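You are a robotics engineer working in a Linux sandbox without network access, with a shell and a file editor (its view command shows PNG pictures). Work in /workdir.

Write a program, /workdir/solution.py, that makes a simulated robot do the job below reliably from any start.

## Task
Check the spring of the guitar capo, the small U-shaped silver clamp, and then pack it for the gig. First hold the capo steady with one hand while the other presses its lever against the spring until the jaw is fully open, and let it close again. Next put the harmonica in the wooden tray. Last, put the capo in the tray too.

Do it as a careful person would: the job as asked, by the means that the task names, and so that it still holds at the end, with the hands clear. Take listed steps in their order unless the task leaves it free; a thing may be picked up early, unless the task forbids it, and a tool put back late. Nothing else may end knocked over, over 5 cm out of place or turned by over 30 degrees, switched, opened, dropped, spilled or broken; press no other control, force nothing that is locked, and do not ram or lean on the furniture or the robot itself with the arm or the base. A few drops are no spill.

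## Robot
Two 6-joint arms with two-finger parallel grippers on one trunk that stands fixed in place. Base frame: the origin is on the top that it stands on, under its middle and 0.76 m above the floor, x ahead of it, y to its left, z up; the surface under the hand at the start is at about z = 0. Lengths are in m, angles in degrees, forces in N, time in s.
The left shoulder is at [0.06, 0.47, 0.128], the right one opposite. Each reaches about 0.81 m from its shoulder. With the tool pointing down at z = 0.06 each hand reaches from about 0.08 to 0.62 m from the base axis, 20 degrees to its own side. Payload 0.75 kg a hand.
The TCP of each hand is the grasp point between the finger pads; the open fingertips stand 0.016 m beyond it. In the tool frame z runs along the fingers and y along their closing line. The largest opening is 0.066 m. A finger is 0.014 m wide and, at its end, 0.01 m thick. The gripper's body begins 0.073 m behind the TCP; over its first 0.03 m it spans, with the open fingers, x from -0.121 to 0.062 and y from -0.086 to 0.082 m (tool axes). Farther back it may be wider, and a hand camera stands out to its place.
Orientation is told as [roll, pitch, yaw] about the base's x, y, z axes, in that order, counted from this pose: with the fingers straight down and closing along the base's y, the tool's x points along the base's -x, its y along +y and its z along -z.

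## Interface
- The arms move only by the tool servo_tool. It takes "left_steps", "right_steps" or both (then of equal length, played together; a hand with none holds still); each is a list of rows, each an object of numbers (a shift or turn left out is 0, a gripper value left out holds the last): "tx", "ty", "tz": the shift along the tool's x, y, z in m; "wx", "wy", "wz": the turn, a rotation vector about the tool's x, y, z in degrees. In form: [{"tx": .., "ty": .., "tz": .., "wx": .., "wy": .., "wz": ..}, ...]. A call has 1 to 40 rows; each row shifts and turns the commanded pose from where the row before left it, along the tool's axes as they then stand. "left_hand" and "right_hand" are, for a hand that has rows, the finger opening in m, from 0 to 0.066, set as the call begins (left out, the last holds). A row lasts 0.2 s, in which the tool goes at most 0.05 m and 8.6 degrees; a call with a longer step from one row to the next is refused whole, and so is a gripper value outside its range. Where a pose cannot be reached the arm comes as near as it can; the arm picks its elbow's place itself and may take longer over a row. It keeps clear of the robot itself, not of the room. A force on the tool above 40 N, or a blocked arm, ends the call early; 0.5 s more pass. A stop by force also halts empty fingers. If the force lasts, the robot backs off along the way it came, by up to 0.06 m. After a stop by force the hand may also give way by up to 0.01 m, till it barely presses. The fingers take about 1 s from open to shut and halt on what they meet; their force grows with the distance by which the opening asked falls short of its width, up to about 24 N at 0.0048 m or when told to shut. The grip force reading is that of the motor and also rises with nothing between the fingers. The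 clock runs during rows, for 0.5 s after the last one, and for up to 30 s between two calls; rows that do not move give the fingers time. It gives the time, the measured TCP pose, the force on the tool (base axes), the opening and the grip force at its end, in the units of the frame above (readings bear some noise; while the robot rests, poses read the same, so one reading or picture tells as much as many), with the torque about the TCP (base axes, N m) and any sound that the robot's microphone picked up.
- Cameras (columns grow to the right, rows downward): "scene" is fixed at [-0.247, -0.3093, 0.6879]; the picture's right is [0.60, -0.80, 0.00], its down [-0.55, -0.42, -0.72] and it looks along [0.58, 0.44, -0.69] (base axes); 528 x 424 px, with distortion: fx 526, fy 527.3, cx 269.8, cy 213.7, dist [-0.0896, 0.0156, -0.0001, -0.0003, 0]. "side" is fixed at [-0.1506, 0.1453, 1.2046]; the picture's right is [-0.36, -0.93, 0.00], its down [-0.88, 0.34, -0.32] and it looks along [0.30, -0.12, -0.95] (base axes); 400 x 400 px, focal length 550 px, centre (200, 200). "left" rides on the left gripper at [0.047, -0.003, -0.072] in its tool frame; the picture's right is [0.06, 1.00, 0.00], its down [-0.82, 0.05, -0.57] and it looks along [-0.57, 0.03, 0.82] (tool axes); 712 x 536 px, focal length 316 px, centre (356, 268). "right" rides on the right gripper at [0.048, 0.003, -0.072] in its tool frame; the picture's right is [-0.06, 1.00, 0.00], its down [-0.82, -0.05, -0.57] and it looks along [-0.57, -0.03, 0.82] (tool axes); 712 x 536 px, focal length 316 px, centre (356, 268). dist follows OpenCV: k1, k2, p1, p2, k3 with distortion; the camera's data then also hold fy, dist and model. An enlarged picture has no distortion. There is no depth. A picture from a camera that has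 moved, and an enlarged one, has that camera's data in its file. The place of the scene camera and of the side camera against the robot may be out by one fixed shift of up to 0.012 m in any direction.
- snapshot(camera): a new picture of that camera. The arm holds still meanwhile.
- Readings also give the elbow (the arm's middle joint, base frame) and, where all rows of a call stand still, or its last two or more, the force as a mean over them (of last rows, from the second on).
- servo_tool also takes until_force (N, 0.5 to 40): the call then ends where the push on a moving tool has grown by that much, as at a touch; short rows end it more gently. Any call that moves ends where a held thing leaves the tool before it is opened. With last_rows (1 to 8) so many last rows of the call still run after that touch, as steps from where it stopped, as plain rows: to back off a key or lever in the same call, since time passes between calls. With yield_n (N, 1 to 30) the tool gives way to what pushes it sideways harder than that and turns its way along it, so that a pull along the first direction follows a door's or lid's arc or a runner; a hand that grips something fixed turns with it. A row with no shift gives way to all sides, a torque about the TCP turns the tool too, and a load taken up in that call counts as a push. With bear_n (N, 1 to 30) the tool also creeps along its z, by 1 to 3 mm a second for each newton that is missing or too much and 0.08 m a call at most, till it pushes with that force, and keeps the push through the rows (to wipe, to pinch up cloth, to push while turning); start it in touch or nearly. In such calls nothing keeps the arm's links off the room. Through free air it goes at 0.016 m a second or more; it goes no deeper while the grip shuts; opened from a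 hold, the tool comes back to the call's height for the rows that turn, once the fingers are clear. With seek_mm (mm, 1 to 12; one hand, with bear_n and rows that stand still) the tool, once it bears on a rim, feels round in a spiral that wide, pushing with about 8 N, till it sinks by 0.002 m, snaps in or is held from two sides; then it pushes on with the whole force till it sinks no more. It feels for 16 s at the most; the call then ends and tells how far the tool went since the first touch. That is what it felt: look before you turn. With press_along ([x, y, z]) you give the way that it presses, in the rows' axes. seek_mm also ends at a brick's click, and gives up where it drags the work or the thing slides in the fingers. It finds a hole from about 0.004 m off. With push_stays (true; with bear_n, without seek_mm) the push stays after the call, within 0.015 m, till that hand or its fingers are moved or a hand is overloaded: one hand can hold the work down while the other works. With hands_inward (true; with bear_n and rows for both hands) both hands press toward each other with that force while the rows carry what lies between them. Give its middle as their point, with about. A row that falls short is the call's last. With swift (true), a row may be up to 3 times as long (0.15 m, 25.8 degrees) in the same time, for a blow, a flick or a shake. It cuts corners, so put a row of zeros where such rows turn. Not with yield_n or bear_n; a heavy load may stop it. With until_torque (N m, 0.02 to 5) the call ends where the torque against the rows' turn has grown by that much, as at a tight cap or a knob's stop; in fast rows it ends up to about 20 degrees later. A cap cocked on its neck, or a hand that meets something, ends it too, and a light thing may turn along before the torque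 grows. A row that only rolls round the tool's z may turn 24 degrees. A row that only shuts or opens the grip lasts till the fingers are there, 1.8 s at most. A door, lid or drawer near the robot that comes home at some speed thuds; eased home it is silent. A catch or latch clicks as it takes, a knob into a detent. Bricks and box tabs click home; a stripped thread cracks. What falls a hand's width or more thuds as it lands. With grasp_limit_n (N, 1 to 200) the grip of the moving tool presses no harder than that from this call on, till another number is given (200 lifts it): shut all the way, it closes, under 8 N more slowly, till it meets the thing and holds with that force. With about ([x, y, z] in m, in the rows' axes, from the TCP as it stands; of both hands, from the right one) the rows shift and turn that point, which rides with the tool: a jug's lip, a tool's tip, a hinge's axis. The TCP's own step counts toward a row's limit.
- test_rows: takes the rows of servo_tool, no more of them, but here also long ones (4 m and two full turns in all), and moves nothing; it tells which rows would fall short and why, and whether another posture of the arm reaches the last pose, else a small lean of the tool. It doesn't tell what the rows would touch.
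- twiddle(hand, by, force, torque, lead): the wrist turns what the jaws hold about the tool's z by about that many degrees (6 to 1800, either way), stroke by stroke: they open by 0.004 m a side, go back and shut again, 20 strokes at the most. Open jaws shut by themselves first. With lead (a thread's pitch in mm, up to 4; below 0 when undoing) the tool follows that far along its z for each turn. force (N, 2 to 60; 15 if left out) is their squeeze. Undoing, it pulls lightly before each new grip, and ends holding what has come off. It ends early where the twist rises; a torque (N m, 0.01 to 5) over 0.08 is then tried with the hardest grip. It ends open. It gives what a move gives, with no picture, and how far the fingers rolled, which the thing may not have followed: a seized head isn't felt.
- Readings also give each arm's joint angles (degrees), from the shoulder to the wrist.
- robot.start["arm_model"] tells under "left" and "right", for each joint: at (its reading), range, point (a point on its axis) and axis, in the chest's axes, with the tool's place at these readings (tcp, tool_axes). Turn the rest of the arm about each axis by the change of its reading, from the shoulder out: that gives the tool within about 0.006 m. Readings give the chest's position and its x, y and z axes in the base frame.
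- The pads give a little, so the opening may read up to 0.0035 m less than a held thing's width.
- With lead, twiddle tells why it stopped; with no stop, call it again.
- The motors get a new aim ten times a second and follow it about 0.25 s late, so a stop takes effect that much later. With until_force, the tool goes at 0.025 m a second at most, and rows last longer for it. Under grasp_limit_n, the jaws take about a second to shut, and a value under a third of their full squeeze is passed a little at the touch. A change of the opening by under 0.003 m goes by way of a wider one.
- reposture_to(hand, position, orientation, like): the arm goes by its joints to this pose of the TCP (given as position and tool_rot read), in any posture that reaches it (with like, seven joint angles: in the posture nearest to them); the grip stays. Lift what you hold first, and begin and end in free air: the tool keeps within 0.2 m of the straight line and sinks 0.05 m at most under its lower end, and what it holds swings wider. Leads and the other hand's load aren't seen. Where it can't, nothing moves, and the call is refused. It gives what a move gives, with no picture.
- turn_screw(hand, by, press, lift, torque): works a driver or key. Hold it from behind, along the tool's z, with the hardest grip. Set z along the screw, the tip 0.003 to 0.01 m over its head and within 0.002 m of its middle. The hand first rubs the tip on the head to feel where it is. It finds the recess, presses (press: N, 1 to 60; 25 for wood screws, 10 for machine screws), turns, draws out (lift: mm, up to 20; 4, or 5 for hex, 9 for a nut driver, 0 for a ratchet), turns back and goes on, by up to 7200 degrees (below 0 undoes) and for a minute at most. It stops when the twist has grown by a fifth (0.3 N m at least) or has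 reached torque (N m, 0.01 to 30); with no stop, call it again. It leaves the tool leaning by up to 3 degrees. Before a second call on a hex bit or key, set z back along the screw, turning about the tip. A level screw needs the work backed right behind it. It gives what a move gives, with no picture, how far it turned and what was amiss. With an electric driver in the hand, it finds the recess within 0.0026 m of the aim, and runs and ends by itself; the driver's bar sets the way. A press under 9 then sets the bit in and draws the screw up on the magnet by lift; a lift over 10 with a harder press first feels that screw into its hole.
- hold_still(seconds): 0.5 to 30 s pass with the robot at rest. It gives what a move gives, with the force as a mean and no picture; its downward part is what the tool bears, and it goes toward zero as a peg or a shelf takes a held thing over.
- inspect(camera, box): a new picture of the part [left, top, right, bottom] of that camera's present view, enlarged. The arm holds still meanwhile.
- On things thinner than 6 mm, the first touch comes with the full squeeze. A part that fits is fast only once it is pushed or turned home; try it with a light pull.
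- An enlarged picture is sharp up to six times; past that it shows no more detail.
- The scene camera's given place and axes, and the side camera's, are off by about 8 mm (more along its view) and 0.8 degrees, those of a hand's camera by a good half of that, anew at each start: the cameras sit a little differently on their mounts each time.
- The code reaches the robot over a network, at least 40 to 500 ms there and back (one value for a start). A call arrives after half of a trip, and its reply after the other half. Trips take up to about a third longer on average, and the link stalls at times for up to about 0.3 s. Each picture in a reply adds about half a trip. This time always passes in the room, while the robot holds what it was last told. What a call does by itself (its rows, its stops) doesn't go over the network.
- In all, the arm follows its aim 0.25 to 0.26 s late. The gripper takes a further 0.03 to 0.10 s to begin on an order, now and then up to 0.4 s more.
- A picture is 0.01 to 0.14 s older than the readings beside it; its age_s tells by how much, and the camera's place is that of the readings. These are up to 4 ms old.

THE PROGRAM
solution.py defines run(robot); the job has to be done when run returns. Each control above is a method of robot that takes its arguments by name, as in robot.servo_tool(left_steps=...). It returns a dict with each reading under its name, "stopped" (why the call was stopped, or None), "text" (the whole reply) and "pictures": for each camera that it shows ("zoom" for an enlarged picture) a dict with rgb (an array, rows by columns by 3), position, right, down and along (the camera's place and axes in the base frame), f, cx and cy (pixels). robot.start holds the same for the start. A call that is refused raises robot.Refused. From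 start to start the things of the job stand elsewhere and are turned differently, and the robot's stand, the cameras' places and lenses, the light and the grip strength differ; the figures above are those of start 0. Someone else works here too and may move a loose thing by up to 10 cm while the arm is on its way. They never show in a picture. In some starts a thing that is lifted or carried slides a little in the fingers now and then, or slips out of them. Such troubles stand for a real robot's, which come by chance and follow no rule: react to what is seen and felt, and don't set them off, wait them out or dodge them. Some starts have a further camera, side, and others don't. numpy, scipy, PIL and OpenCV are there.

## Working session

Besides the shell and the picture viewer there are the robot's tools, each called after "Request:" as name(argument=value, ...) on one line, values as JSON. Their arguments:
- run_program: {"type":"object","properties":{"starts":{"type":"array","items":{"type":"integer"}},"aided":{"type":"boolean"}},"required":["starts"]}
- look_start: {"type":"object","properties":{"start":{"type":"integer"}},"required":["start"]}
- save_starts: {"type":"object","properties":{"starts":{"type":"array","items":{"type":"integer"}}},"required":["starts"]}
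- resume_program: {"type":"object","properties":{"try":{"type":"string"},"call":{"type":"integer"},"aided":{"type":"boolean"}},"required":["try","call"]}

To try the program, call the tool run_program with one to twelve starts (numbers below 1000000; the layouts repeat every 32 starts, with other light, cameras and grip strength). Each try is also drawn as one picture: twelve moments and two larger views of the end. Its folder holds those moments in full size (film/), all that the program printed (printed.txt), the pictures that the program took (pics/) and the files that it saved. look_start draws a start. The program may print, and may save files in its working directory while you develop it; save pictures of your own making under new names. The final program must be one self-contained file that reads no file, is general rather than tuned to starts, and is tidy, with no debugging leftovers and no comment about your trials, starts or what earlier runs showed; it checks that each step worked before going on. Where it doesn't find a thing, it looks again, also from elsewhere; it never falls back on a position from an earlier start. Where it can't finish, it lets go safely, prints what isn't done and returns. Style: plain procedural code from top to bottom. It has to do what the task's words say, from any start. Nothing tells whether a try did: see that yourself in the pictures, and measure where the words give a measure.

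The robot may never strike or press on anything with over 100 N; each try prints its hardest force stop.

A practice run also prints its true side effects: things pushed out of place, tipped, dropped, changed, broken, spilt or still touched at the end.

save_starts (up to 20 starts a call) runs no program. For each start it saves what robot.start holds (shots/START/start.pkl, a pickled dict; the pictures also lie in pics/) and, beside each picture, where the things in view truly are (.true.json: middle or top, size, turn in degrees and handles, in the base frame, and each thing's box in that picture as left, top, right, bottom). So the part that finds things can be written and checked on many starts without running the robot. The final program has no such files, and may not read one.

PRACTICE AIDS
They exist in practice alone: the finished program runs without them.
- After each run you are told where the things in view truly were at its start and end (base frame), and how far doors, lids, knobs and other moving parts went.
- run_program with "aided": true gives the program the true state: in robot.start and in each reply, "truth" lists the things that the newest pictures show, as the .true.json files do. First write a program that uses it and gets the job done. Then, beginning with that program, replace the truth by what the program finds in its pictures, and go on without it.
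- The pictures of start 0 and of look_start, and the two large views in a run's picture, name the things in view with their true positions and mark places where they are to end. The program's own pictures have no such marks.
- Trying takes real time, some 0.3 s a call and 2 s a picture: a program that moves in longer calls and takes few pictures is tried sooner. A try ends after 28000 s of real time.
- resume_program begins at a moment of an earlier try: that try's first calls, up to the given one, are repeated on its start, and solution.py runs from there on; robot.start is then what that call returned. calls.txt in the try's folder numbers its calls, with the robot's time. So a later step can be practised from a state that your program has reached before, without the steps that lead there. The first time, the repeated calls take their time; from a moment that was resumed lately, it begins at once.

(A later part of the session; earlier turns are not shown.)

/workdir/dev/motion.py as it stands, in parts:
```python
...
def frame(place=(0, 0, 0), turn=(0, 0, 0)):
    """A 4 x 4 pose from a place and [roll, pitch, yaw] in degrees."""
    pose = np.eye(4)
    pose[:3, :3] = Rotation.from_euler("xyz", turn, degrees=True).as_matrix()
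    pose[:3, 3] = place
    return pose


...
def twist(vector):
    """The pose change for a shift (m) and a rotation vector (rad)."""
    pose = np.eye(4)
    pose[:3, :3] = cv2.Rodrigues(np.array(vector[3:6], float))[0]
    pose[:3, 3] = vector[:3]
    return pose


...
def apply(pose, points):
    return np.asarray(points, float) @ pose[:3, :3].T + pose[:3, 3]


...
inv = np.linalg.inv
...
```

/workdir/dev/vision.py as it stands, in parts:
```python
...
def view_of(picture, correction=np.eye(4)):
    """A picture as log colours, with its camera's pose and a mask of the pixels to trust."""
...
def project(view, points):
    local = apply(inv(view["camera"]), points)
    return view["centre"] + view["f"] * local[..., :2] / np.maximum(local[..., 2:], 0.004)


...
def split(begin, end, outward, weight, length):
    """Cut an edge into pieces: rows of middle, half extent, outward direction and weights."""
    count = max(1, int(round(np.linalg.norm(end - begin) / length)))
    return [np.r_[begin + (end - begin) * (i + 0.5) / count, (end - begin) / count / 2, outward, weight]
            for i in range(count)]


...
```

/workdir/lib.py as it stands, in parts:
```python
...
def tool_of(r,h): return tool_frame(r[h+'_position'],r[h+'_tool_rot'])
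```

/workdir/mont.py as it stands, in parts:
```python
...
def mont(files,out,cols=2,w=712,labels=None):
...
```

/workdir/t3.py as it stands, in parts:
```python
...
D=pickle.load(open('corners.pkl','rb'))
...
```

```bash
cd /workdir; cat dev/vision.py; cat dev/dbg.py; cat dev/p4.py; cat lib.py; cat t2.py; cat t3.py; cat mont.py tru.py
```

```text
# ---------------------------------------------------------------- pictures

GREY = np.array([1.0, -0.7, -0.3])  # on log RGB: low on metal, rubber and plastic, high on the table


def view_of(picture, correction=np.eye(4)):
    """A picture as log colours, with its camera's pose and a mask of the pixels to trust."""
    camera = frame(picture["position"])
    camera[:3, :3] = Rotation.from_matrix(np.c_[picture["right"], picture["down"], picture["along"]]).as_matrix()
    colours = np.log(cv2.GaussianBlur(picture["rgb"].astype(np.float32), (0, 0), 0.7) + 6)
    return dict(camera=camera @ correction, f=picture["f"], centre=np.array([picture["cx"], picture["cy"]]) - 0.5,
                colours=colours, clear=np.ones(colours.shape[:2], np.float32))


def project(view, points):
    local = apply(inv(view["camera"]), points)
    return view["centre"] + view["f"] * local[..., :2] / np.maximum(local[..., 2:], 0.004)


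def sample(image, pixels):
    flat = np.clip(pixels, -1e4, 1e4).reshape(len(pixels), -1, 2).astype(np.float32)
    values = cv2.remap(image, flat, None, cv2.INTER_LINEAR)
    return values.reshape(pixels.shape[:-1] + image.shape[2:])


def split(begin, end, outward, weight, length):
    """Cut an edge into pieces: rows of middle, half extent, outward direction and weights."""
    count = max(1, int(round(np.linalg.norm(end - begin) / length)))
    return [np.r_[begin + (end - begin) * (i + 0.5) / count, (end - begin) / count / 2, outward, weight]
            for i in range(count)]


def evidence(view, pose, pieces, tint, blur, reach):
    """How much each piece of edge looks like one, at offsets (pixels) across its predicted place."""
    middle = project(view, apply(pose, pieces[:, :3]))
    half = project(view, apply(pose, pieces[:, :3] + pieces[:, 3:6])) - middle
    across = half[:, ::-1] * [1, -1] / (np.linalg.norm(half, axis=1, keepdims=True) + 1e-9)
    outward = project(view, apply(pose, pieces[:, :3] + 0.001 * pieces[:, 6:9])) - middle
    across *= np.where(np.sum(across * outward, axis=1, keepdims=True) < 0, -1, 1)
    offsets = np.arange(-reach, reach + 0.25, 0.5)
    pixels = (middle[:, None, None] + offsets[:, None, None] * across[:, None, None]
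              + np.linspace(-0.85, 0.85, 7)[:, None] * half[:, None, None])
    profile = sample(view["colours"], pixels).mean(axis=2)
    clear = minimum_filter1d(sample(view["clear"], pixels).min(axis=2), int(4 * blur) + 3, axis=1) > 0.99
    step = gaussian_filter1d(profile, 2 * blur, axis=1, order=1, mode="nearest") * 2 * np.hypot(blur, 1) * 2.5
    colour, light = step @ tint / 0.06, step.mean(axis=2) / 0.25
    strength = pieces[:, 9:10] * np.log1p(np.maximum(colour, 0) ** 2) + pieces[:, 10:11] * np.log1p(light ** 2)
    return strength, clear, middle, across


def fit(view, edges, pose, spread, tint, blurs, bend=0.0):
    """Fit a model's edges to a picture, from coarse to fine.

    edges(eye, bend) lists the pieces seen from a point. spread is how far the model may be from the
    given pose (shift, rotation, own joint), and blurs the scales (m) to work at. Gives the pose, the
    joint's angle, the share of visible edges that match, and the share of edges that are visible."""
    random = np.random.default_rng(0)
    spread, change = np.array(spread, float), np.zeros(7)
    for stage, blur in enumerate(blurs):
        here, angle = pose @ twist(change), bend + change[6]
        eye = apply(inv(here), view["camera"][:3, 3])
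        pieces = edges(eye, angle)
        blur = max(0.6, blur * view["f"] / np.linalg.norm(eye - pieces[:, :3].mean(axis=0)))
        reach = int(6 * blur + 4)
        strength, clear, middle, across = evidence(view, here, pieces, tint, blur, reach)
        if not clear[:, 2 * reach].any():
            return here, angle, 0.0, 0.0
        table = np.where(clear, strength, 0.6 * strength[:, 2 * reach][clear[:, 2 * reach]].mean())
        table[~clear[:, 2 * reach]] = 0
        table[:, [0, -1]] = 0
        points = [apply(pose @ twist(change + 1e-4 * np.eye(7)[k]), pieces[:, :3]) for k in range(6)]
        points.append(apply(here, pieces[:, :3] + 1e-4 * pieces[:, 11:14] if pieces.shape[1] > 11 else pieces[:, :3]))
        slope = np.sum((project(view, np.array(points)) - middle) * across, axis=2) / 1e-4
        seen = slope[:, clear[:, 2 * reach]]
        scatter = inv(seen @ seen.T / seen.shape[1] / (1.2 * blur) ** 2 + np.diag(spread ** -2))
        mean = np.zeros(7)
        for _ in range(7):
            trials = mean + random.standard_normal((1000, 7)) @ np.linalg.cholesky(scatter).T
            index = np.clip(np.rint(2 * (trials @ slope + reach)).astype(int), 0, 4 * reach)
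            scores = table[np.arange(len(table)), index].sum(axis=1) - (((change + trials) / spread) ** 2).sum(axis=1)
            best = trials[np.argsort(-scores)[:60]]
            scatter = 0.75 * (best - mean).T @ (best - mean) / len(best) + 0.25 * scatter
            mean = best.mean(axis=0)
        change += mean
    here, angle = pose @ twist(change), bend + change[6]
    pieces = edges(apply(inv(here), view["camera"][:3, 3]), angle)
    strength, clear, _, _ = evidence(view, here, pieces, tint, blur, reach)
    weight, clear = pieces[:, 9:11].sum(axis=1), clear[:, 2 * reach]
    near = strength[:, 2 * reach - 2:2 * reach + 3].max(axis=1)
    match = np.minimum(near, weight) @ clear / max(weight @ clear, 1e-9)
    return here, angle, match, weight @ clear / weight.sum()

import pickle
np.set_printoptions(precision=4, suppress=True, linewidth=200)
LOG = []
def thing(name, r=None):
    for x in (r or state['truth']):
        if x['name'] == name and 'centre' in x: return x
def shot(tag, hand):
    r = state['robot'].snapshot(camera=hand)
    if 'truth' in r:
        for x in r['truth']:
            state['truth'] = [x] + [y for y in state['truth'] if not (y['name'] == x['name'] and ('centre' in y) == ('centre' in x))]
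    LOG.append(dict(tag=tag, hand=hand, pic=r['pictures'][hand], readings={k: v for k, v in state['readings'].items() if k not in ('pictures', 'text', 'truth')}, truth=list(state.get('truth', []))))
    return r['pictures'][hand]
_move = move
def move(hand, goal, *a, **k):
    ok = _move(hand, goal, *a, **k)
    print('  move', hand, 't=%.1f' % state['readings']['t'], goal[:3, 3], 'err', (tool(hand)[:3, 3] - goal[:3, 3]) * 1000, 'F', reading(hand, 'ft_force'), 'open', reading(hand, 'opening'), reading(hand, 'finger_force'))
    return ok
def run(robot):
    set_up(robot); state['truth'] = robot.start['truth']
    try: go(robot)
    finally: pickle.dump(LOG, open('log.pkl', 'wb'))
def go(robot):
    move('right', tool_frame([0.29, -0.13, 0.23], [0, 0, 0])); shot('survey', 'right')
    move('left', tool_frame([0.15, 0.25, 0.23], [0, 0, 0])); shot('survey', 'left')
    for k in range(2):
        c = thing('guitar capo'); C = frame(c['centre'][:2] + [0], [0, 0, c['yaw']])
        g = C @ tool_frame([0.012, 0.0143, 0.11], [0, 0, 0])
        if not reachable('right', g): C = C @ frame(turn=[0, 0, 180]); print('flip')
        move('right', C @ tool_frame([0.02, 0.0, 0.11], [0, 0, 0]))
        if k == 0: shot('capo high', 'right')
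    settle('right', C @ tool_frame([0.022, 0.005, 0.05], [0, 0, 0])); shot('capo low', 'right')
    settle('right', C @ tool_frame([0.012, 0.0143, 0.045], [0, 0, 0]), opening=0.022); shot('capo narrow', 'right')
    move('right', C @ tool_frame([0.012, 0.0143, 0.15], [0, 0, 0]), opening=0.01); shot('shut', 'right')
    move('right', tool_frame([0.35, -0.25, 0.2], [0, 0, 0]), opening=0.066)
    c = thing('harmonica')
    for y in (0, 180):
        C = frame(c['centre'][:2] + [0], [0, 0, c['yaw'] + y])
        if abs(posture('left', C @ tool_frame([0, 0, .1], [0, 0, 0]))[5]) <= 91: break
    move('left', C @ tool_frame([0.0, 0.0, 0.14], [0, 0, 0])); shot('harm high', 'left')
    settle('left', C @ tool_frame([0.0, 0.0, 0.065], [0, 0, 0])); shot('harm low', 'left')
    move('left', C @ tool_frame([0.0, 0.0, 0.16], [0, 0, 0]))
    move('left', tool_frame([0.2, 0.09, 0.25], [0, 0, -90])); shot('tray high', 'left')
    c = thing('wooden tray') or dict(centre=[0.22, 0.08]); T = np.array(c['centre'][:2] + [0])
    move('left', tool_frame(T + [0.0, 0.0, 0.2], [0, 0, 0]), opening=0.028); shot('tray mid', 'left')
    move('left', tool_frame(T + [-0.02, 0.0, 0.1], [0, 0, 0])); shot('tray low', 'left')
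    move('left', tool_frame([0.3, 0.25, 0.2], [0, 0, 0]))
import pickle,glob,os,time
for _f in ('motion','vision','models'):
    if os.path.exists(f'/workdir/dev/{_f}.py'): exec(open(f'/workdir/dev/{_f}.py').read())
np.set_printoptions(precision=4,suppress=True,linewidth=200)
from mont import mont
def draw(rgb,view,pose,pieces,col=(0,255,0),k=1,im=None,gamma=0.7):
    if im is None: im=cv2.resize((255*(rgb[...,::-1]/255.)**gamma).astype(np.uint8),None,fx=k,fy=k,interpolation=cv2.INTER_CUBIC)
    a=(project(view,apply(pose,pieces[:,:3]-0.6*pieces[:,3:6]))+.5)*k-.5;b=(project(view,apply(pose,pieces[:,:3]+0.6*pieces[:,3:6]))+.5)*k-.5
    for p,q in zip(a,b): cv2.line(im,tuple(np.int32(np.clip(p,-1e4,1e4)*16).tolist()),tuple(np.int32(np.clip(q,-1e4,1e4)*16).tolist()),col,1,cv2.LINE_AA,4)
    return im
def crop(im,c,r):
    im=cv2.copyMakeBorder(im,r,r,r,r,0);u=int(np.clip(c[0],0,im.shape[1]-2*r));v=int(np.clip(c[1],0,im.shape[0]-2*r));return im[v:v+2*r,u:u+2*r]
def tool_of(r,h): return tool_frame(r[h+'_position'],r[h+'_tool_rot'])
from lib import *
def line_score(G,p,q,n=30):
    # p,q (N,2) -> mean signed gradient along the normal (to the left of p->q)
    t=np.linspace(0.1,0.95,n)[None,:,None]; P=p[:,None]+(q-p)[:,None]*t
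    d=(q-p);nn=d[:,::-1]*[1,-1]/np.linalg.norm(d,axis=1,keepdims=True)
    g=sample(G,P)
    l=g[...,0]*nn[:,None,0]+g[...,1]*nn[:,None,1]; c=g[...,2]*nn[:,None,0]+g[...,3]*nn[:,None,1]
    return np.sqrt(np.hypot(l,3*c)).mean(1)
def corners(v,h):
    col=v['colours'];L=col.mean(2);C=(col@GREY).astype(np.float32)
    G=np.dstack([cv2.Sobel(x,cv2.CV_32F,*d)/8 for x in(L,C) for d in((1,0),(0,1))]);Gb=cv2.GaussianBlur(G,(0,0),1.5)
    T={'right':[[(195,250),(254.5,224.5),(262,252),(230,365)],[(544,233),(484,215),(477,242),(525,355)]],'left':[[(185,210),(245.5,191),(249,220),(200,330)],[(520,229),(460,205),(453.5,232),(490,345)]]}[h]
    out=[]
    for t in np.array(T,float):
        s=np.mgrid[-45:45:1.,-45:45:1.].reshape(2,-1).T
        sc=sum(w*line_score(Gb,t[i]+s,t[i+1]+s,12) for i,w in enumerate((1,.6,1)))
        t=t+s[sc.argmax()];lines=[]
        for i in range(3):
            d=t[i+1]-t[i];n=d[::-1]*[1,-1]/np.linalg.norm(d);r=(5,2.5,7)[i]
            o=np.mgrid[-r:r:.25,-r:r:.25].reshape(2,-1).T
            k=line_score(G,t[i]+o[:,:1]*n,t[i+1]+o[:,1:]*n).argmax()
            lines.append((t[i]+o[k,0]*n,t[i+1]+o[k,1]*n))
        H=[np.cross(np.r_[a,1],np.r_[b,1]) for a,b in lines]
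        X=lambda a,b:(lambda c:c[:2]/c[2])(np.cross(a,b))
        out.append([lines[0][0],X(H[0],H[1]),X(H[1],H[2]),lines[2][1]])
    return np.array(out)
D=[]
for s in range(32):
    st=pickle.load(open(f'shots/{s}/start.pkl','rb'))
    for h in('left','right'):
        v=view_of(st['pictures'][h]);c=corners(v,h);v['camera']=inv(tool_of(st,h))@v['camera'];del v['colours'],v['clear']
        D.append((s,h,v,st[h+'_opening'],c))
pickle.dump(D,open('corners.pkl','wb'))
from lib import *
from scipy.optimize import least_squares
D=pickle.load(open('corners.pkl','rb'))
def res1(d,P,e,sr=.008):
    s,h,v,o,c=d;w,x0,z0,sl,back,sy,y0=P;r=[]
    for k,sg in enumerate((-1,1)):
        y=sg*(o/2+y0)
        A=np.array([x0+w,y,z0]);B=np.array([x0-w,y,z0])
        u=project(v,apply(twist(e),[A+np.array([sl,sg*back,-1])*.02,A,B,B+np.array([-sl,sg*sy,-1])*.04]))
        cr=lambda a,b,p:((b-a)[0]*(p-a)[1]-(b-a)[1]*(p-a)[0])/np.linalg.norm(b-a)
        r+=[*(u[1]-c[k,1]),*(u[2]-c[k,2]),cr(u[0],u[1],c[k,0]),cr(u[2],u[3],c[k,3])]
    return np.r_[np.array(r)/.6,e[:3]/.005,e[3:]/sr]
def solve(P):
    R=[least_squares(lambda e:res1(d,P,e),np.zeros(6),loss='soft_l1',x_scale=.005) for d in D]
    return np.array([r.x for r in R]),np.array([r.cost for r in R])
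P=np.array([.0048,0,.016,.136,.45,0,0])
N=len(D)
from scipy.sparse import lil_matrix
S=lil_matrix((18*N+1,7+6*N))
for i in range(N): S[18*i:18*i+18,:7]=1;S[18*i:18*i+18,7+6*i:13+6*i]=1
S[-1,6]=1
sc=np.r_[.001,.001,.001,.02,.05,.02,.001,np.full(6*N,.003)]
r=least_squares(lambda x:np.concatenate([res1(d,x[:7],x[7+6*i:13+6*i]) for i,d in enumerate(D)]+[[x[6]/.0003]]),np.r_[P,np.zeros(6*N)],jac_sparsity=S,loss='soft_l1',x_scale=sc,max_nfev=40)
P=r.x[:7];E=r.x[7:].reshape(-1,6);F=r.fun[:-1].reshape(N,18)
print('P',P);print('mean',E[::2].mean(0)*1e3,E[1::2].mean(0)*1e3,'std',E.std(0)*1e3,'max',np.abs(E).max(0)*1e3);print('res px',np.median(np.abs(F[:,:12]),0)*.6, np.sort(np.abs(F[:,:12]).max(1)*.6)[-12:])
import cv2,numpy as np,sys,os
def mont(files,out,cols=2,w=712,labels=None):
    ims=[]
    for i,f in enumerate(files):
        im=cv2.imread(f) if isinstance(f,str) else f
        h=int(w*0.753)
        s=min(w/im.shape[1],h/im.shape[0])
        im=cv2.resize(im,None,fx=s,fy=s,interpolation=cv2.INTER_AREA if s<1 else cv2.INTER_CUBIC)
        c=np.zeros((h,w,3),np.uint8); c[:im.shape[0],:im.shape[1]]=im[:h,:w]
        lab=labels[i] if labels else (os.path.basename(f)[:-4] if isinstance(f,str) else str(i))
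        cv2.putText(c,lab,(4,16),0,0.55,(0,255,255),1); ims.append(c)
    while len(ims)%cols: ims.append(np.zeros_like(ims[0]))
    cv2.imwrite(out,np.vstack([np.hstack(ims[i:i+cols]) for i in range(0,len(ims),cols)]))
if __name__=='__main__':
    mont(sys.argv[4:],sys.argv[1],int(sys.argv[2]),int(sys.argv[3]))
import json,glob,numpy as np
def truth(s):
    d={}
    for f in glob.glob(f'/workdir/shots/{s}/pics/*.true.json'):
      for t in json.load(open(f))['things']:
        if 'centre' in t: d.setdefault(t['name'],t)
    return d
```

```bash
cd /workdir; ls runs/003_start0/pics runs/004_start4/pics; python3 - <<'E'
from lib import *
L=pickle.load(open('runs/006_start11/log.pkl','rb'))
mont([l['pic']['rgb'][...,::-1].copy() for l in L[:9]],'pics/m.png',3,600,[l['tag'] for l in L[:9]])
print(L[0]['truth'])
E
```

```text
runs/003_start0/pics:
000_left.json
000_left.png
000_right.json
000_right.png
000_scene.json
000_scene.png
000_side.json
000_side.png
005_right.json
005_right.png
006_zoom.json
006_zoom.png
009_right.json
009_right.png
010_zoom.json
010_zoom.png
012_right.json
012_right.png
013_zoom.json
013_zoom.png
016_right.json
016_right.png
017_zoom.json
017_zoom.png

runs/004_start4/pics:
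000_left.json
000_left.png
000_right.json
000_right.png
000_scene.json
000_scene.png
000_side.json
000_side.png
087_left.json
087_left.png
088_right.json
088_right.png
089_scene.json
089_scene.png
090_side.json
090_side.png
095_left.json
095_left.png
096_right.json
096_right.png
097_scene.json
097_scene.png
098_side.json
098_side.png
099_scene.json
099_scene.png
100_zoom.json
100_zoom.png
[{'name': 'echo pedal', 'centre': [0.13, -0.285, 0.018], 'size': [0.066, 0.036, 0.12], 'yaw': -90.0, 'tilt': 90, 'foot_top_z': [0.0, 0.036]}, {'name': 'wooden tray', 'centre': [0.17, 0.03, 0.023], 'size': [0.2, 0.13, 0.045], 'yaw': 0.0, 'tilt': 0, 'foot_top_z': [0.0, 0.045]}, {'name': 'echo mix knob', 'centre': [0.166, -0.302, 0.043], 'handles': [[0.166, -0.302, 0.044]], 'moves': 'turns', 'axis': [0.0, 0.0, -1.0], 'pivot': [0.166, -0.302, 0.036], 'now': 135.0, 'shut_open': [0.0, 270.0]}, {'name': 'drive pedal footswitch', 'centre': [0.094, -0.165, 0.046], 'handles': [[0.094, -0.165, 0.05]], 'moves': 'slides', 'axis': [0.0, 0.0, -1.0], 'now': -0.0, 'shut_open': [0.0, 0.002]}, {'name': 'drive pedal', 'centre': [0.13, -0.165, 0.018], 'size': [0.066, 0.036, 0.12], 'yaw': -90.0, 'tilt': 90, 'foot_top_z': [0.0, 0.036]}, {'name': 'patch lead plug', 'centre': [0.199, -0.269, 0.018], 'size': [0.013, 0.013, 0.062], 'yaw': -90.0, 'tilt': 90, 'foot_top_z': [0.012, 0.024]}, {'name': 'echo time knob', 'centre': [0.166, -0.268, 0.043], 'handles': [[0.166, -0.268, 0.044]], 'moves': 'turns', 'axis': [0.0, 0.0, -1.0], 'pivot': [0.166, -0.268, 0.036], 'now': 135.0, 'shut_open': [0.0, 270.0]}, {'name': 'aa battery', 'centre': [0.3, 0.0, 0.007], 'size': [0.05, 0.014, 0.015], 'yaw': 0.0, 'tilt': 0, 'foot_top_z': [0.0, 0.015]}, {'name': 'patch lead', 'centre': [0.258, -0.225, 0.011], 'corners': [[0.258, -0.191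, 0.012], [0.231, -0.181, 0.018], [0.231, -0.269, 0.018], [0.258, -0.259, 0.012]], 'top_z': 0.018}, {'name': 'drive tone knob', 'centre': [0.166, -0.182, 0.043], 'handles': [[0.166, -0.182, 0.044]], 'moves': 'turns', 'axis': [0.0, 0.0, -1.0], 'pivot': [0.166, -0.182, 0.036], 'now': 135.0, 'shut_open': [0.0, 270.0]}, {'name': 'drive gain knob', 'centre': [0.166, -0.148, 0.043], 'handles': [[0.166, -0.148, 0.044]], 'moves': 'turns', 'axis': [0.0, 0.0, -1.0], 'pivot': [0.166, -0.148, 0.036], 'now': 135.0, 'shut_open': [0.0, 270.0]}, {'name': 'wooden tray', 'top': [0.17, 0.03, 0.006], 'size': [0.18, 0.11], 'yaw': 0.0}, {'name': 'harmonica', 'centre': [0.235, 0.306, 0.011], 'size': [0.102, 0.028, 0.021], 'yaw': 108.0, 'tilt': 0, 'foot_top_z': [0.0, 0.021]}, {'name': 'capo jaw', 'centre': [0.298, -0.112, 0.006], 'moves': 'turns', 'axis': [0.0, 0.0, 1.0], 'pivot': [0.289, -0.086, 0.006], 'now': -0.0, 'shut_open': [0.0, 25.0]}, {'name': 'guitar capo', 'centre': [0.284, -0.117, 0.006], 'size': [0.066, 0.039, 0.012], 'yaw': 111.0, 'tilt': 0, 'foot_top_z': [0.0, 0.012]}]
```

View /workdir/pics/m.png

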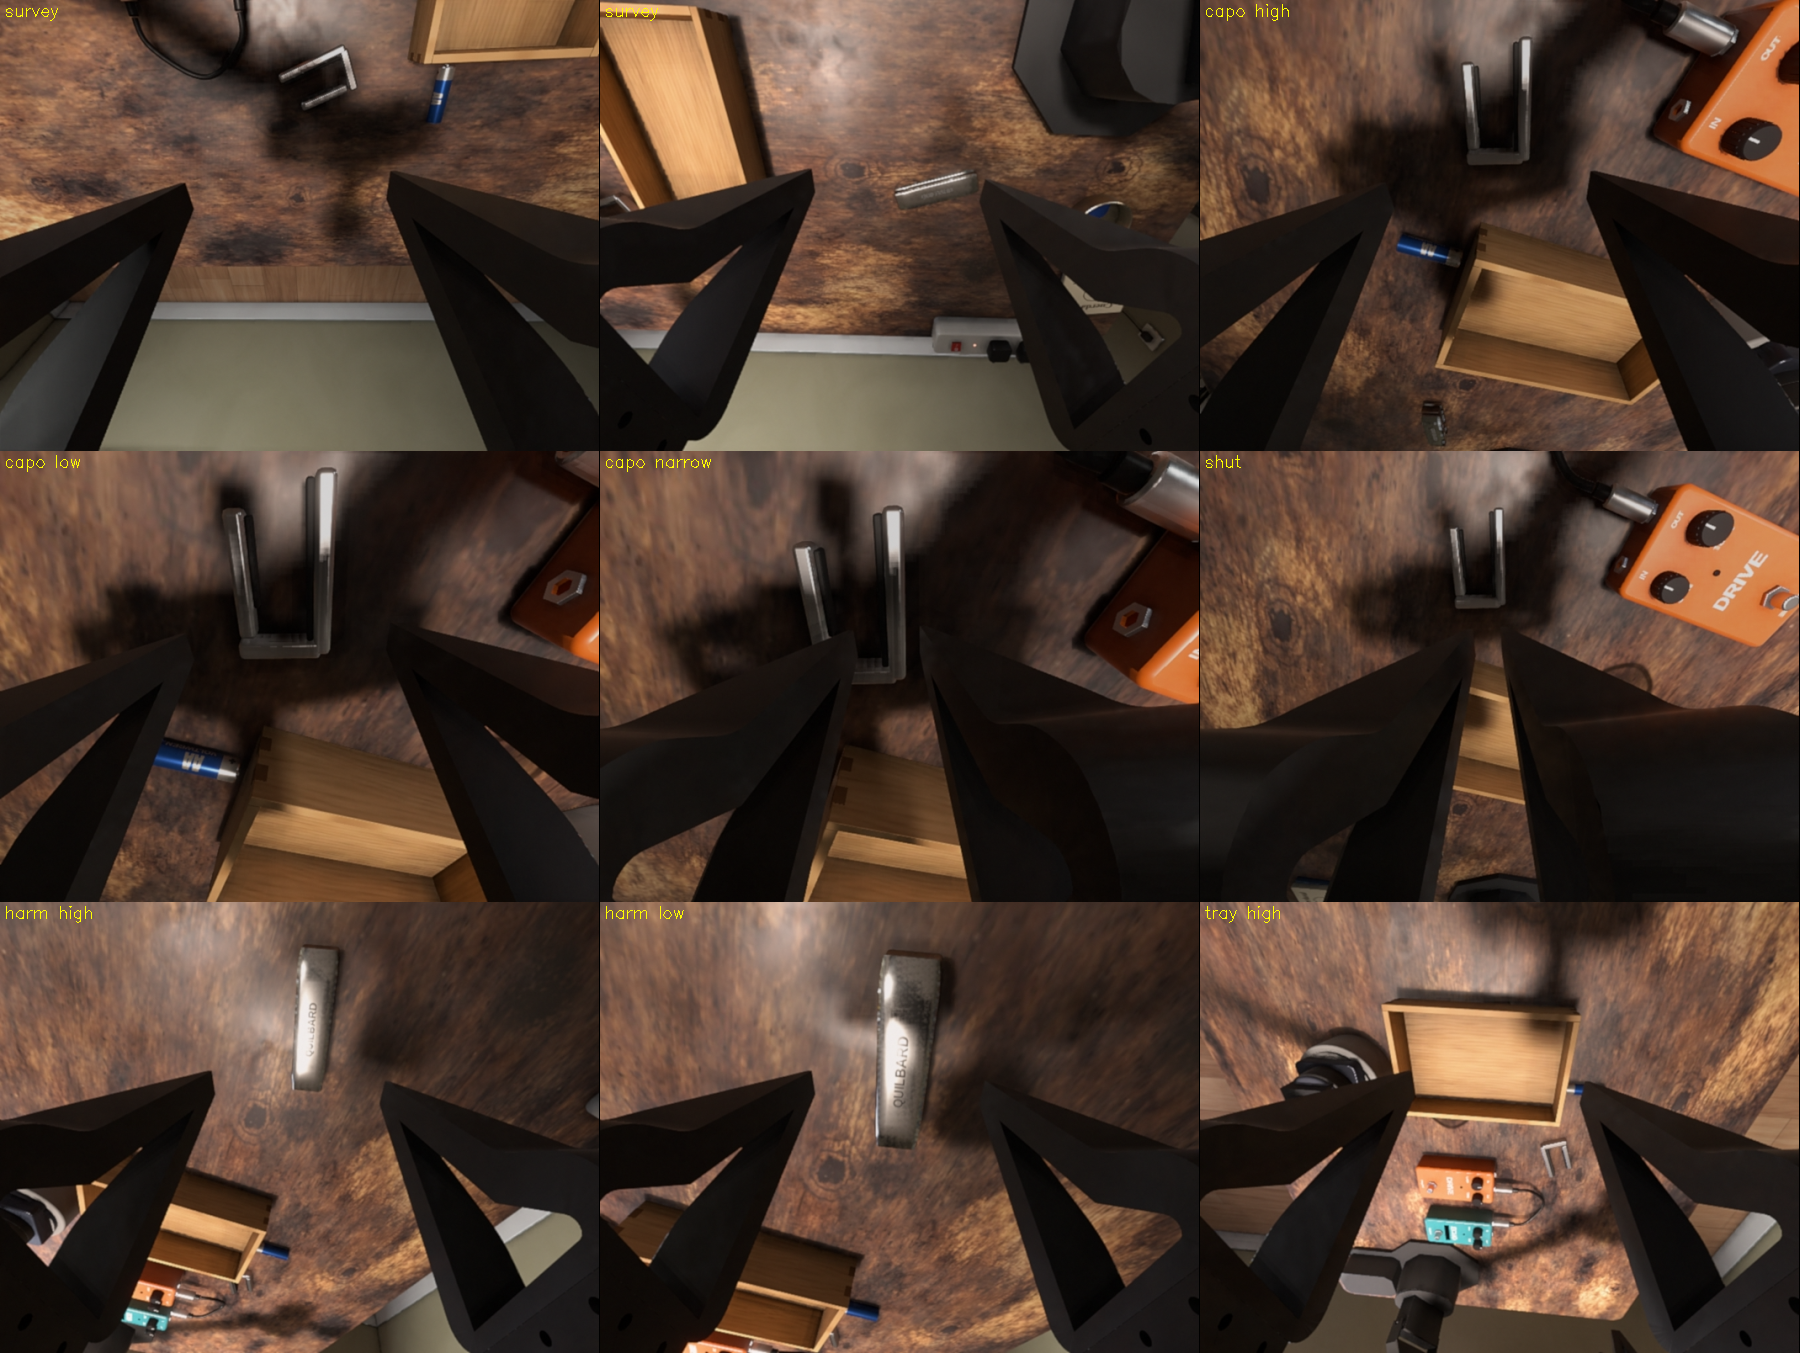

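```bash
cd /workdir; cat >> t3.py <<'E'
for i in range(0,16): print(D[i][0],D[i][1],np.round(F[i,:12]*.6,1),np.round(E[i]*1e3,1))
ims=[]
for i in range(6):
    s,h,v,o,c=D[i];st=pickle.load(open(f'shots/{s}/start.pkl','rb'))
    im=cv2.resize((255*(st['pictures'][h]['rgb'][...,::-1]/255.)**.45).astype(np.uint8),None,fx=2,fy=2)
    for k in range(2):
        for p in c[k]: cv2.circle(im,tuple(np.int32(p*2+.5).tolist()),2,(0,255,0),-1)
    ims.append(im[300:800,300:1200])
mont(ims,'pics/m.png',2,900)
E
time python3 t3.py
```

```text
P [ 0.005   0.0039  0.0161  0.1832  0.4792  0.0088 -0.0002]
mean [-0.2207 -0.3106  0.853  -7.7177  1.2466 -8.8913] [ 0.2537 -0.2382 -1.0038  5.0976  1.8797  0.3486] std [ 3.6325  2.7587  4.2738 10.7091  7.4656  9.8741] max [10.1269  6.4387  9.9091 25.4216 25.18   32.8156]
res px [0.176  0.1774 0.1564 0.6746 1.5607 0.3304 0.2846 0.2416 0.2774 0.5746 0.4013 0.1932] [12.1854 12.3082 12.3641 12.4918 12.5408 12.6199 12.7083 12.7588 12.8586 13.0456 13.0474 13.3787]
0 left [-0.5  0.3  0.4  0.2 12.4  0.2 -0.   0.3 -0.1 -1.1  0.8  0.4] [  0.3  -2.    4.1 -11.8   2.  -11. ]
0 right [ 0.2  0.  -0.  -0.2 -0.3 -0.4 -0.6  0.2  0.1 -0.4  0.3  0.6] [-2.4  3.8 -4.6 -4.7  3.7  2.5]
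1 left [-0.   0.1  0.1  1.3  7.   0.3  0.2  0.2 -0.3  0.4 -6.9 -0.4] [10.1 -1.9 -4.3  0.6 19.4 -0.1]
1 right [  0.2  -0.4   0.1   0.1  -1.4  -0.5   0.3  -0.1  -0.4   1.  -12.3  -0.2] [ 3.5 -0.9 -9.8 10.6  7.6 10.5]
2 left [-0.2 -0.1  0.   1.  12.8  0.3 -0.2  0.5  0.6 -1.4  0.2 -0.1] [-0.  -4.7 -0.1 -0.2 -1.2 -6.7]
2 right [ 0.  -0.1 -0.1 -0.4 -0.1  0.  -0.7  0.   1.4  1.9 -0.4 -0.1] [-3.9 -2.1  5.8  7.   1.9 -5.7]
3 left [-0.   0.1 -0.   1.1 12.5  0.2 -0.1 -0.   0.3 -1.6  1.6  0.1] [ 1.  -1.9  0.9 -2.4 -0.4 -5.5]
3 right [ 0.1  0.  -0.1 -0.9 -0.3 -0.2 -0.4  0.5  0.  -0.1  0.1  0.5] [-1.7  1.1  0.4 -3.9  1.6 -4.7]
4 left [-0.2  0.7 -0.7 -1.6  0.5  1.  -0.6  0.2  0.9  0.1  0.   0. ] [ -4.7   5.4   5.7 -22.6  -1.7  -7.4]
4 right [-0.1  0.  -0.2 -0.7 -0.3  0.1 -0.2 -0.4  0.3  0.1  0.4  0.1] [ -4.9   1.3  -2.   -3.5 -14.6  -0.3]
5 left [ 0.1  0.4 -0.2 -0.4 -0.1 -0.1  0.1 -0.1 -0.2 -0.2  0.3  0.3] [-6.3  0.3  1.9 -6.8 -1.6  1.6]
5 right [  0.2  -0.1  -0.1  -0.6  -1.2  -0.2  -0.5   0.    0.9   3.1 -13.   -0.2] [ 1.6 -1.3  2.5 13.1  3.7  9.3]
6 left [-2.3  0.4  0.1 -0.3 10.8  1.  -0.3  0.4  1.  -0.3  0.3 -0. ] [ -4.2  -2.4   0.7  -3.9  -6.5 -20.1]
6 right [-0.3 -0.2  1.1  1.7  9.4  0.1 -1.  -0.4  1.1  1.   0.1 -0.1] [  0.2  -4.2   1.6  11.9  11.6 -14.3]
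7 left [-0.4  0.7 -0.5 -3.2  0.5  2.9 -0.1  0.9  0.6 -0.3  0.  -0.1] [ -7.9   3.2   8.  -10.3  -7.6 -10.3]
7 right [ 0.1 -0.3 -0.1 -0.4 -0.9 -0.4 -0.3  0.7  0.1 -0.8  0.3  0.4] [-0.1  1.5 -1.1  1.  -2.  -7.1]
real	0m16.229s
user	0m15.985s
sys	0m0.308s
```

View /workdir/pics/m.png

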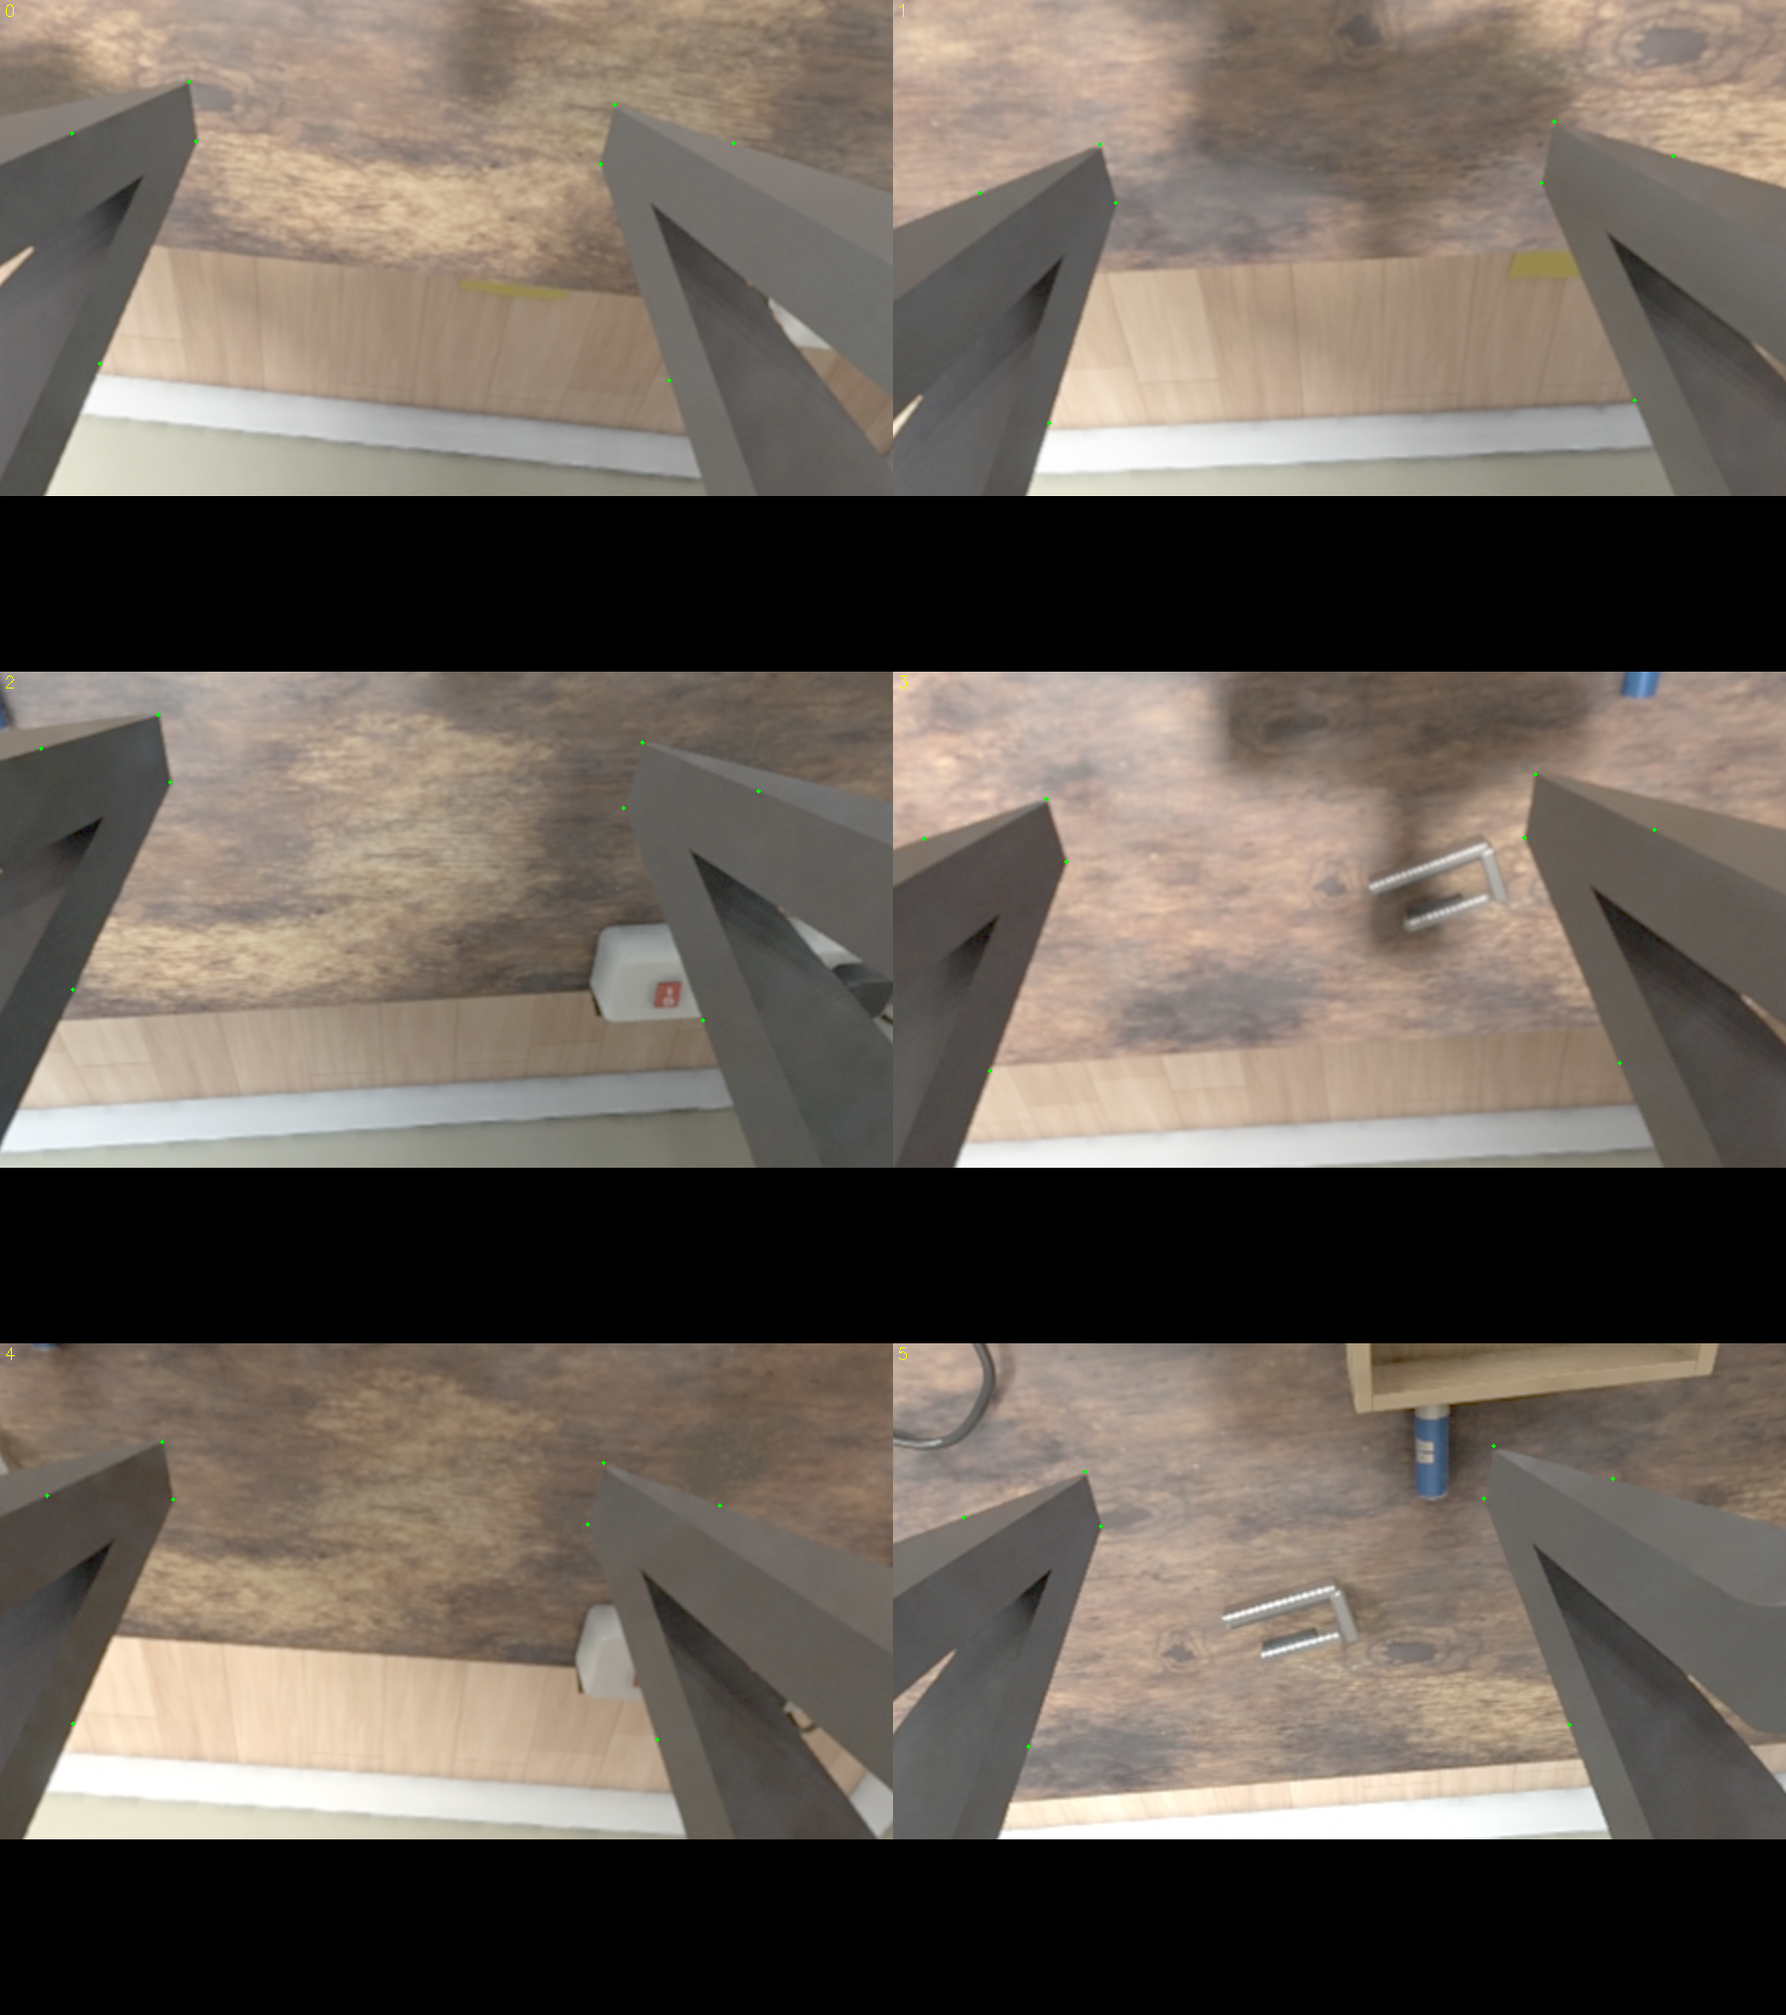

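```bash
cd /workdir; cat > t3.py <<'E'
from lib import *
from scipy.optimize import least_squares
D=pickle.load(open('corners.pkl','rb'))
def res1(d,P,e,sr=.008):
    s,h,v,o,c=d;w,x0,z0,sl,back,sl2,y0=P;r=[]
    for k,sg in enumerate((-1,1)):
        y=sg*(o/2+y0)
        A=np.array([x0+w,y,z0]);B=np.array([x0-w,y,z0])
        u=project(v,apply(twist(e),[A+np.array([sl,sg*back,-1])*.02,A,B,B+np.array([-sl2,0,-1])*.04,A+np.array([sl,0,-1])*.02]))
        cr=lambda a,b,p:((b-a)[0]*(p-a)[1]-(b-a)[1]*(p-a)[0])/np.linalg.norm(b-a)
        r+=[*(u[1]-c[k,1]),*(u[2]-c[k,2]),min(cr(u[0],u[1],c[k,0]),cr(u[4],u[1],c[k,0]),key=abs),cr(u[2],u[3],c[k,3])]
    return np.r_[np.array(r)/.6,e[:3]/.005,e[3:]/sr]
P=np.array([.005,.0039,.016,.18,.45,.18,0])
N=len(D)
from scipy.sparse import lil_matrix
S=lil_matrix((18*N+1,7+6*N))
for i in range(N): S[18*i:18*i+18,:7]=1;S[18*i:18*i+18,7+6*i:13+6*i]=1
S[-1,6]=1
sc=np.r_[.001,.001,.001,.02,.05,.02,.001,np.full(6*N,.003)]
r=least_squares(lambda x:np.concatenate([res1(d,x[:7],x[7+6*i:13+6*i]) for i,d in enumerate(D)]+[[x[6]/.0003]]),np.r_[P,np.zeros(6*N)],jac_sparsity=S,loss='soft_l1',x_scale=sc,max_nfev=60)
P=r.x[:7];E=r.x[7:].reshape(-1,6);F=r.fun[:-1].reshape(N,18)
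print('P',P);print('mean',E[::2].mean(0)*1e3,E[1::2].mean(0)*1e3,'std',E.std(0)*1e3,'max',np.abs(E).max(0)*1e3);print('res px',np.median(np.abs(F[:,:12]),0)*.6, np.sort(np.abs(F[:,:12]).max(1)*.6)[-12:])
pickle.dump(E,open('E.pkl','wb'))
for h in ('left','right'):
    C=np.array([d[2]['camera'][:3,3] for d in D if d[1]==h]);print(h,C.mean(0),C.std(0),[ (np.mean([d[2]['f'] for d in D]),np.std([d[2]['f'] for d in D]))])
E
time python3 t3.py
```

```text
P [ 0.005   0.0039  0.0161  0.2469  0.3034  0.1682 -0.0002]
mean [-0.1853 -0.2591  0.8905 -6.2994 -1.4651 -3.8602] [ 0.2336 -0.2329 -1.043   4.8327  2.097  -1.125 ] std [3.6476 2.7536 4.2248 9.9556 8.6958 5.269 ] max [10.1152  6.3906  9.8974 21.2971 21.7927 16.5181]
res px [0.1539 0.2653 0.1541 0.3562 0.2478 0.2011 0.2402 0.2865 0.2708 0.3228 0.2024 0.1735] [2.1862 2.2572 2.4763 2.505  2.5082 2.6143 2.6604 2.7393 3.7396 4.2442 4.3997 5.8616]
left [ 0.0475 -0.0029 -0.0711] [0.0006 0.0007 0.0001] [(np.float64(316.0), np.float64(0.0))]
right [ 0.0475  0.0028 -0.0715] [0.0003 0.0002 0.0002] [(np.float64(316.0), np.float64(0.0))]
real	0m16.753s
user	0m15.817s
sys	0m0.249s
```

```bash
cd /workdir; cat > dev/models.py <<'E'

# ---------------------------------------------------------------- shapes

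TIP = np.array([0.004, 0.0, 0.016])  # the middle of a fingertip's edge, in tool axes, with the hand shut


def finger_corners(opening, side):
    """A wedge-shaped finger: back, pad's near side, tip's two corners, pad's far side."""
    near, far = TIP + [0.005, side * opening / 2, 0], TIP + [-0.005, side * opening / 2, 0]
    return np.array([near + [0.0074, side * 0.009, -0.03], near + [0.0074, 0, -0.03], near, far,
                     far + [-0.0084, 0, -0.05]])


def finger_edges(opening):
    pieces = []
    for side in (-1, 1):
        back, pad, near, far, root = finger_corners(opening, side)
        pieces += split(back, near, [0, side, 0], [0.6, 0.4], 0.005) + split(pad, near, [0, side, 0], [0.3, 0.4], 0.005)
        pieces += split(near, far, [0, 0, 1], [1.5, 1.5], 0.0033) + split(far, root, [-1, 0, 0], [1, 1], 0.006)
    return np.array(pieces)


def block(x, y, z, moves=False):
    """A box from its spans in mm; moves tells whether it turns with the capo's jaw."""
    return np.array([x, y, z]).T / 1000, moves


PIVOT = np.array([0.027, -0.0156, 0.0])
CAPO = dict(name="capo", top=0.0115, piece=0.006, turns=360, tint=GREY, blocks=[
    block((-33, 31), (12.3, 19.3), (1, 11.3)), block((-31, 25), (9.3, 12.3), (1, 10.5)),
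    block((25, 33), (-19.3, 15.5), (1, 11.3)),
    block((-23, 24), (-19.1, -12.1), (1, 11.3), True), block((-21, 11), (-12.1, -9.4), (1, 10.5), True)])
HARMONICA = dict(name="harmonica", top=0.014, piece=0.009, turns=180, tint=GREY, blocks=[
    block((-51, 51), (-14, 14), (5, 16))])
TRAY = dict(name="tray", top=0.045, piece=0.018, turns=180, tint=np.array([0.3, -0.9, 0.4]), blocks=[
    block((-100, 100), (-65, -55), (0, 45)), block((-100, 100), (55, 65), (0, 45)),
    block((-100, -90), (-55, 55), (0, 45)), block((90, 100), (-55, 55), (0, 45))])


def jaw_frame(angle):
    return frame(PIVOT) @ twist([0, 0, 0, 0, 0, angle]) @ frame(-PIVOT)


def block_edges(shape, eye, angle):
    """The pieces of a shape's edges that show from a point; those against the background count most."""
    places = [jaw_frame(angle) if moves else np.eye(4) for _, moves in shape["blocks"]]
    rows = []
    for (span, moves), place in zip(shape["blocks"], places):
        facing = np.array([[-1], [1]]) * (apply(inv(place), eye) - span) > 0
        for axis, one, two in np.ndindex(3, 2, 2):
            a, b = (axis + 1) % 3, (axis + 2) % 3
            if not (facing[one, a] or facing[two, b]):
                continue
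            ends, outward = span.copy(), np.zeros(3)
            ends[:, a], ends[:, b] = span[one, a], span[two, b]
            outward[a], outward[b] = 2 * one - 1, 2 * two - 1
            weight = [1.0, 0.6] if outward[2] >= 0 else [0.4, 0.2]
            if facing[one, a] and facing[two, b]:
                outward[2], weight = 0, [0.4, 0.4] if outward[2] > 0 else [0.0, 0.1]
            for row in split(*apply(place, ends), place[:3, :3] @ outward, weight, shape["piece"]):
                rows.append(np.r_[row, moves * np.cross([0, 0, 1], row[:3] - PIVOT)])
    rows = np.array(rows)
    hidden = np.zeros(len(rows), bool)
    for (span, _), place in zip(shape["blocks"], places):
        origin = apply(inv(place), eye)
        rays = apply(inv(place), rows[:, :3] + 0.0003 * (rows[:, 6:9] + [0, 0, 0.5])) - origin
        passes = (span[:, None] - origin) / (rays + 1e-12)
        enter, leave = passes.min(axis=0).max(axis=1), passes.max(axis=0).min(axis=1)
        hidden |= (enter < leave) & (enter < 1)
        rows[enter < leave, 9] = 0
    return rows[~hidden]
E
cat > t4.py <<'E'
from lib import *
E=pickle.load(open('E.pkl','rb'))
def calib(v,T,o):
    pieces=finger_edges(o)
    best=None
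    for sh in [(0,0,0)]+[tuple(0.006*s*np.eye(3)[k]) for k in range(3) for s in (-1,1)]:
        r=fit(v,lambda e,b:pieces,T@frame(sh),[.005]*3+[.008]*3+[1e-6],GREY,[.0016,.0008,.0004,.0002])
        if best is None or r[2]>best[2]: best=r
        if sh==(0,0,0): r0=r
    return best,r0
i=0;t=time.time()
for s in range(32):
    st=pickle.load(open(f'shots/{s}/start.pkl','rb'))
    for h in('left','right'):
        v=view_of(st['pictures'][h]);T=tool_of(st,h)
        r,r0=calib(v,T,st[h+'_opening'])
        d=lambda r:(apply(inv(T)@r[0],TIP)-apply(twist(E[i]),TIP))*1e3
        if max(np.abs(d(r)).max(),np.abs(d(r0)).max())>.8: print(s,h,np.round(d(r),1),round(r[2],2),np.round(d(r0),1),round(r0[2],2))
        i+=1
print(time.time()-t)
E
python3 t4.py
```

```text
1 left [-0.3 -0.2  0.5] 0.9 [-8.2 -6.6 17.3] 0.53
11 right [ 0.   0.2 -0.9] 0.93 [ 0.   0.2 -0.8] 0.93
23 left [-0.  -0.1  0.8] 0.99 [-0.  -0.1  0.8] 0.99
25 right [-0.1  0.  -0.8] 0.99 [-0.1 -0.  -0.9] 0.99
40.07509684562683
```

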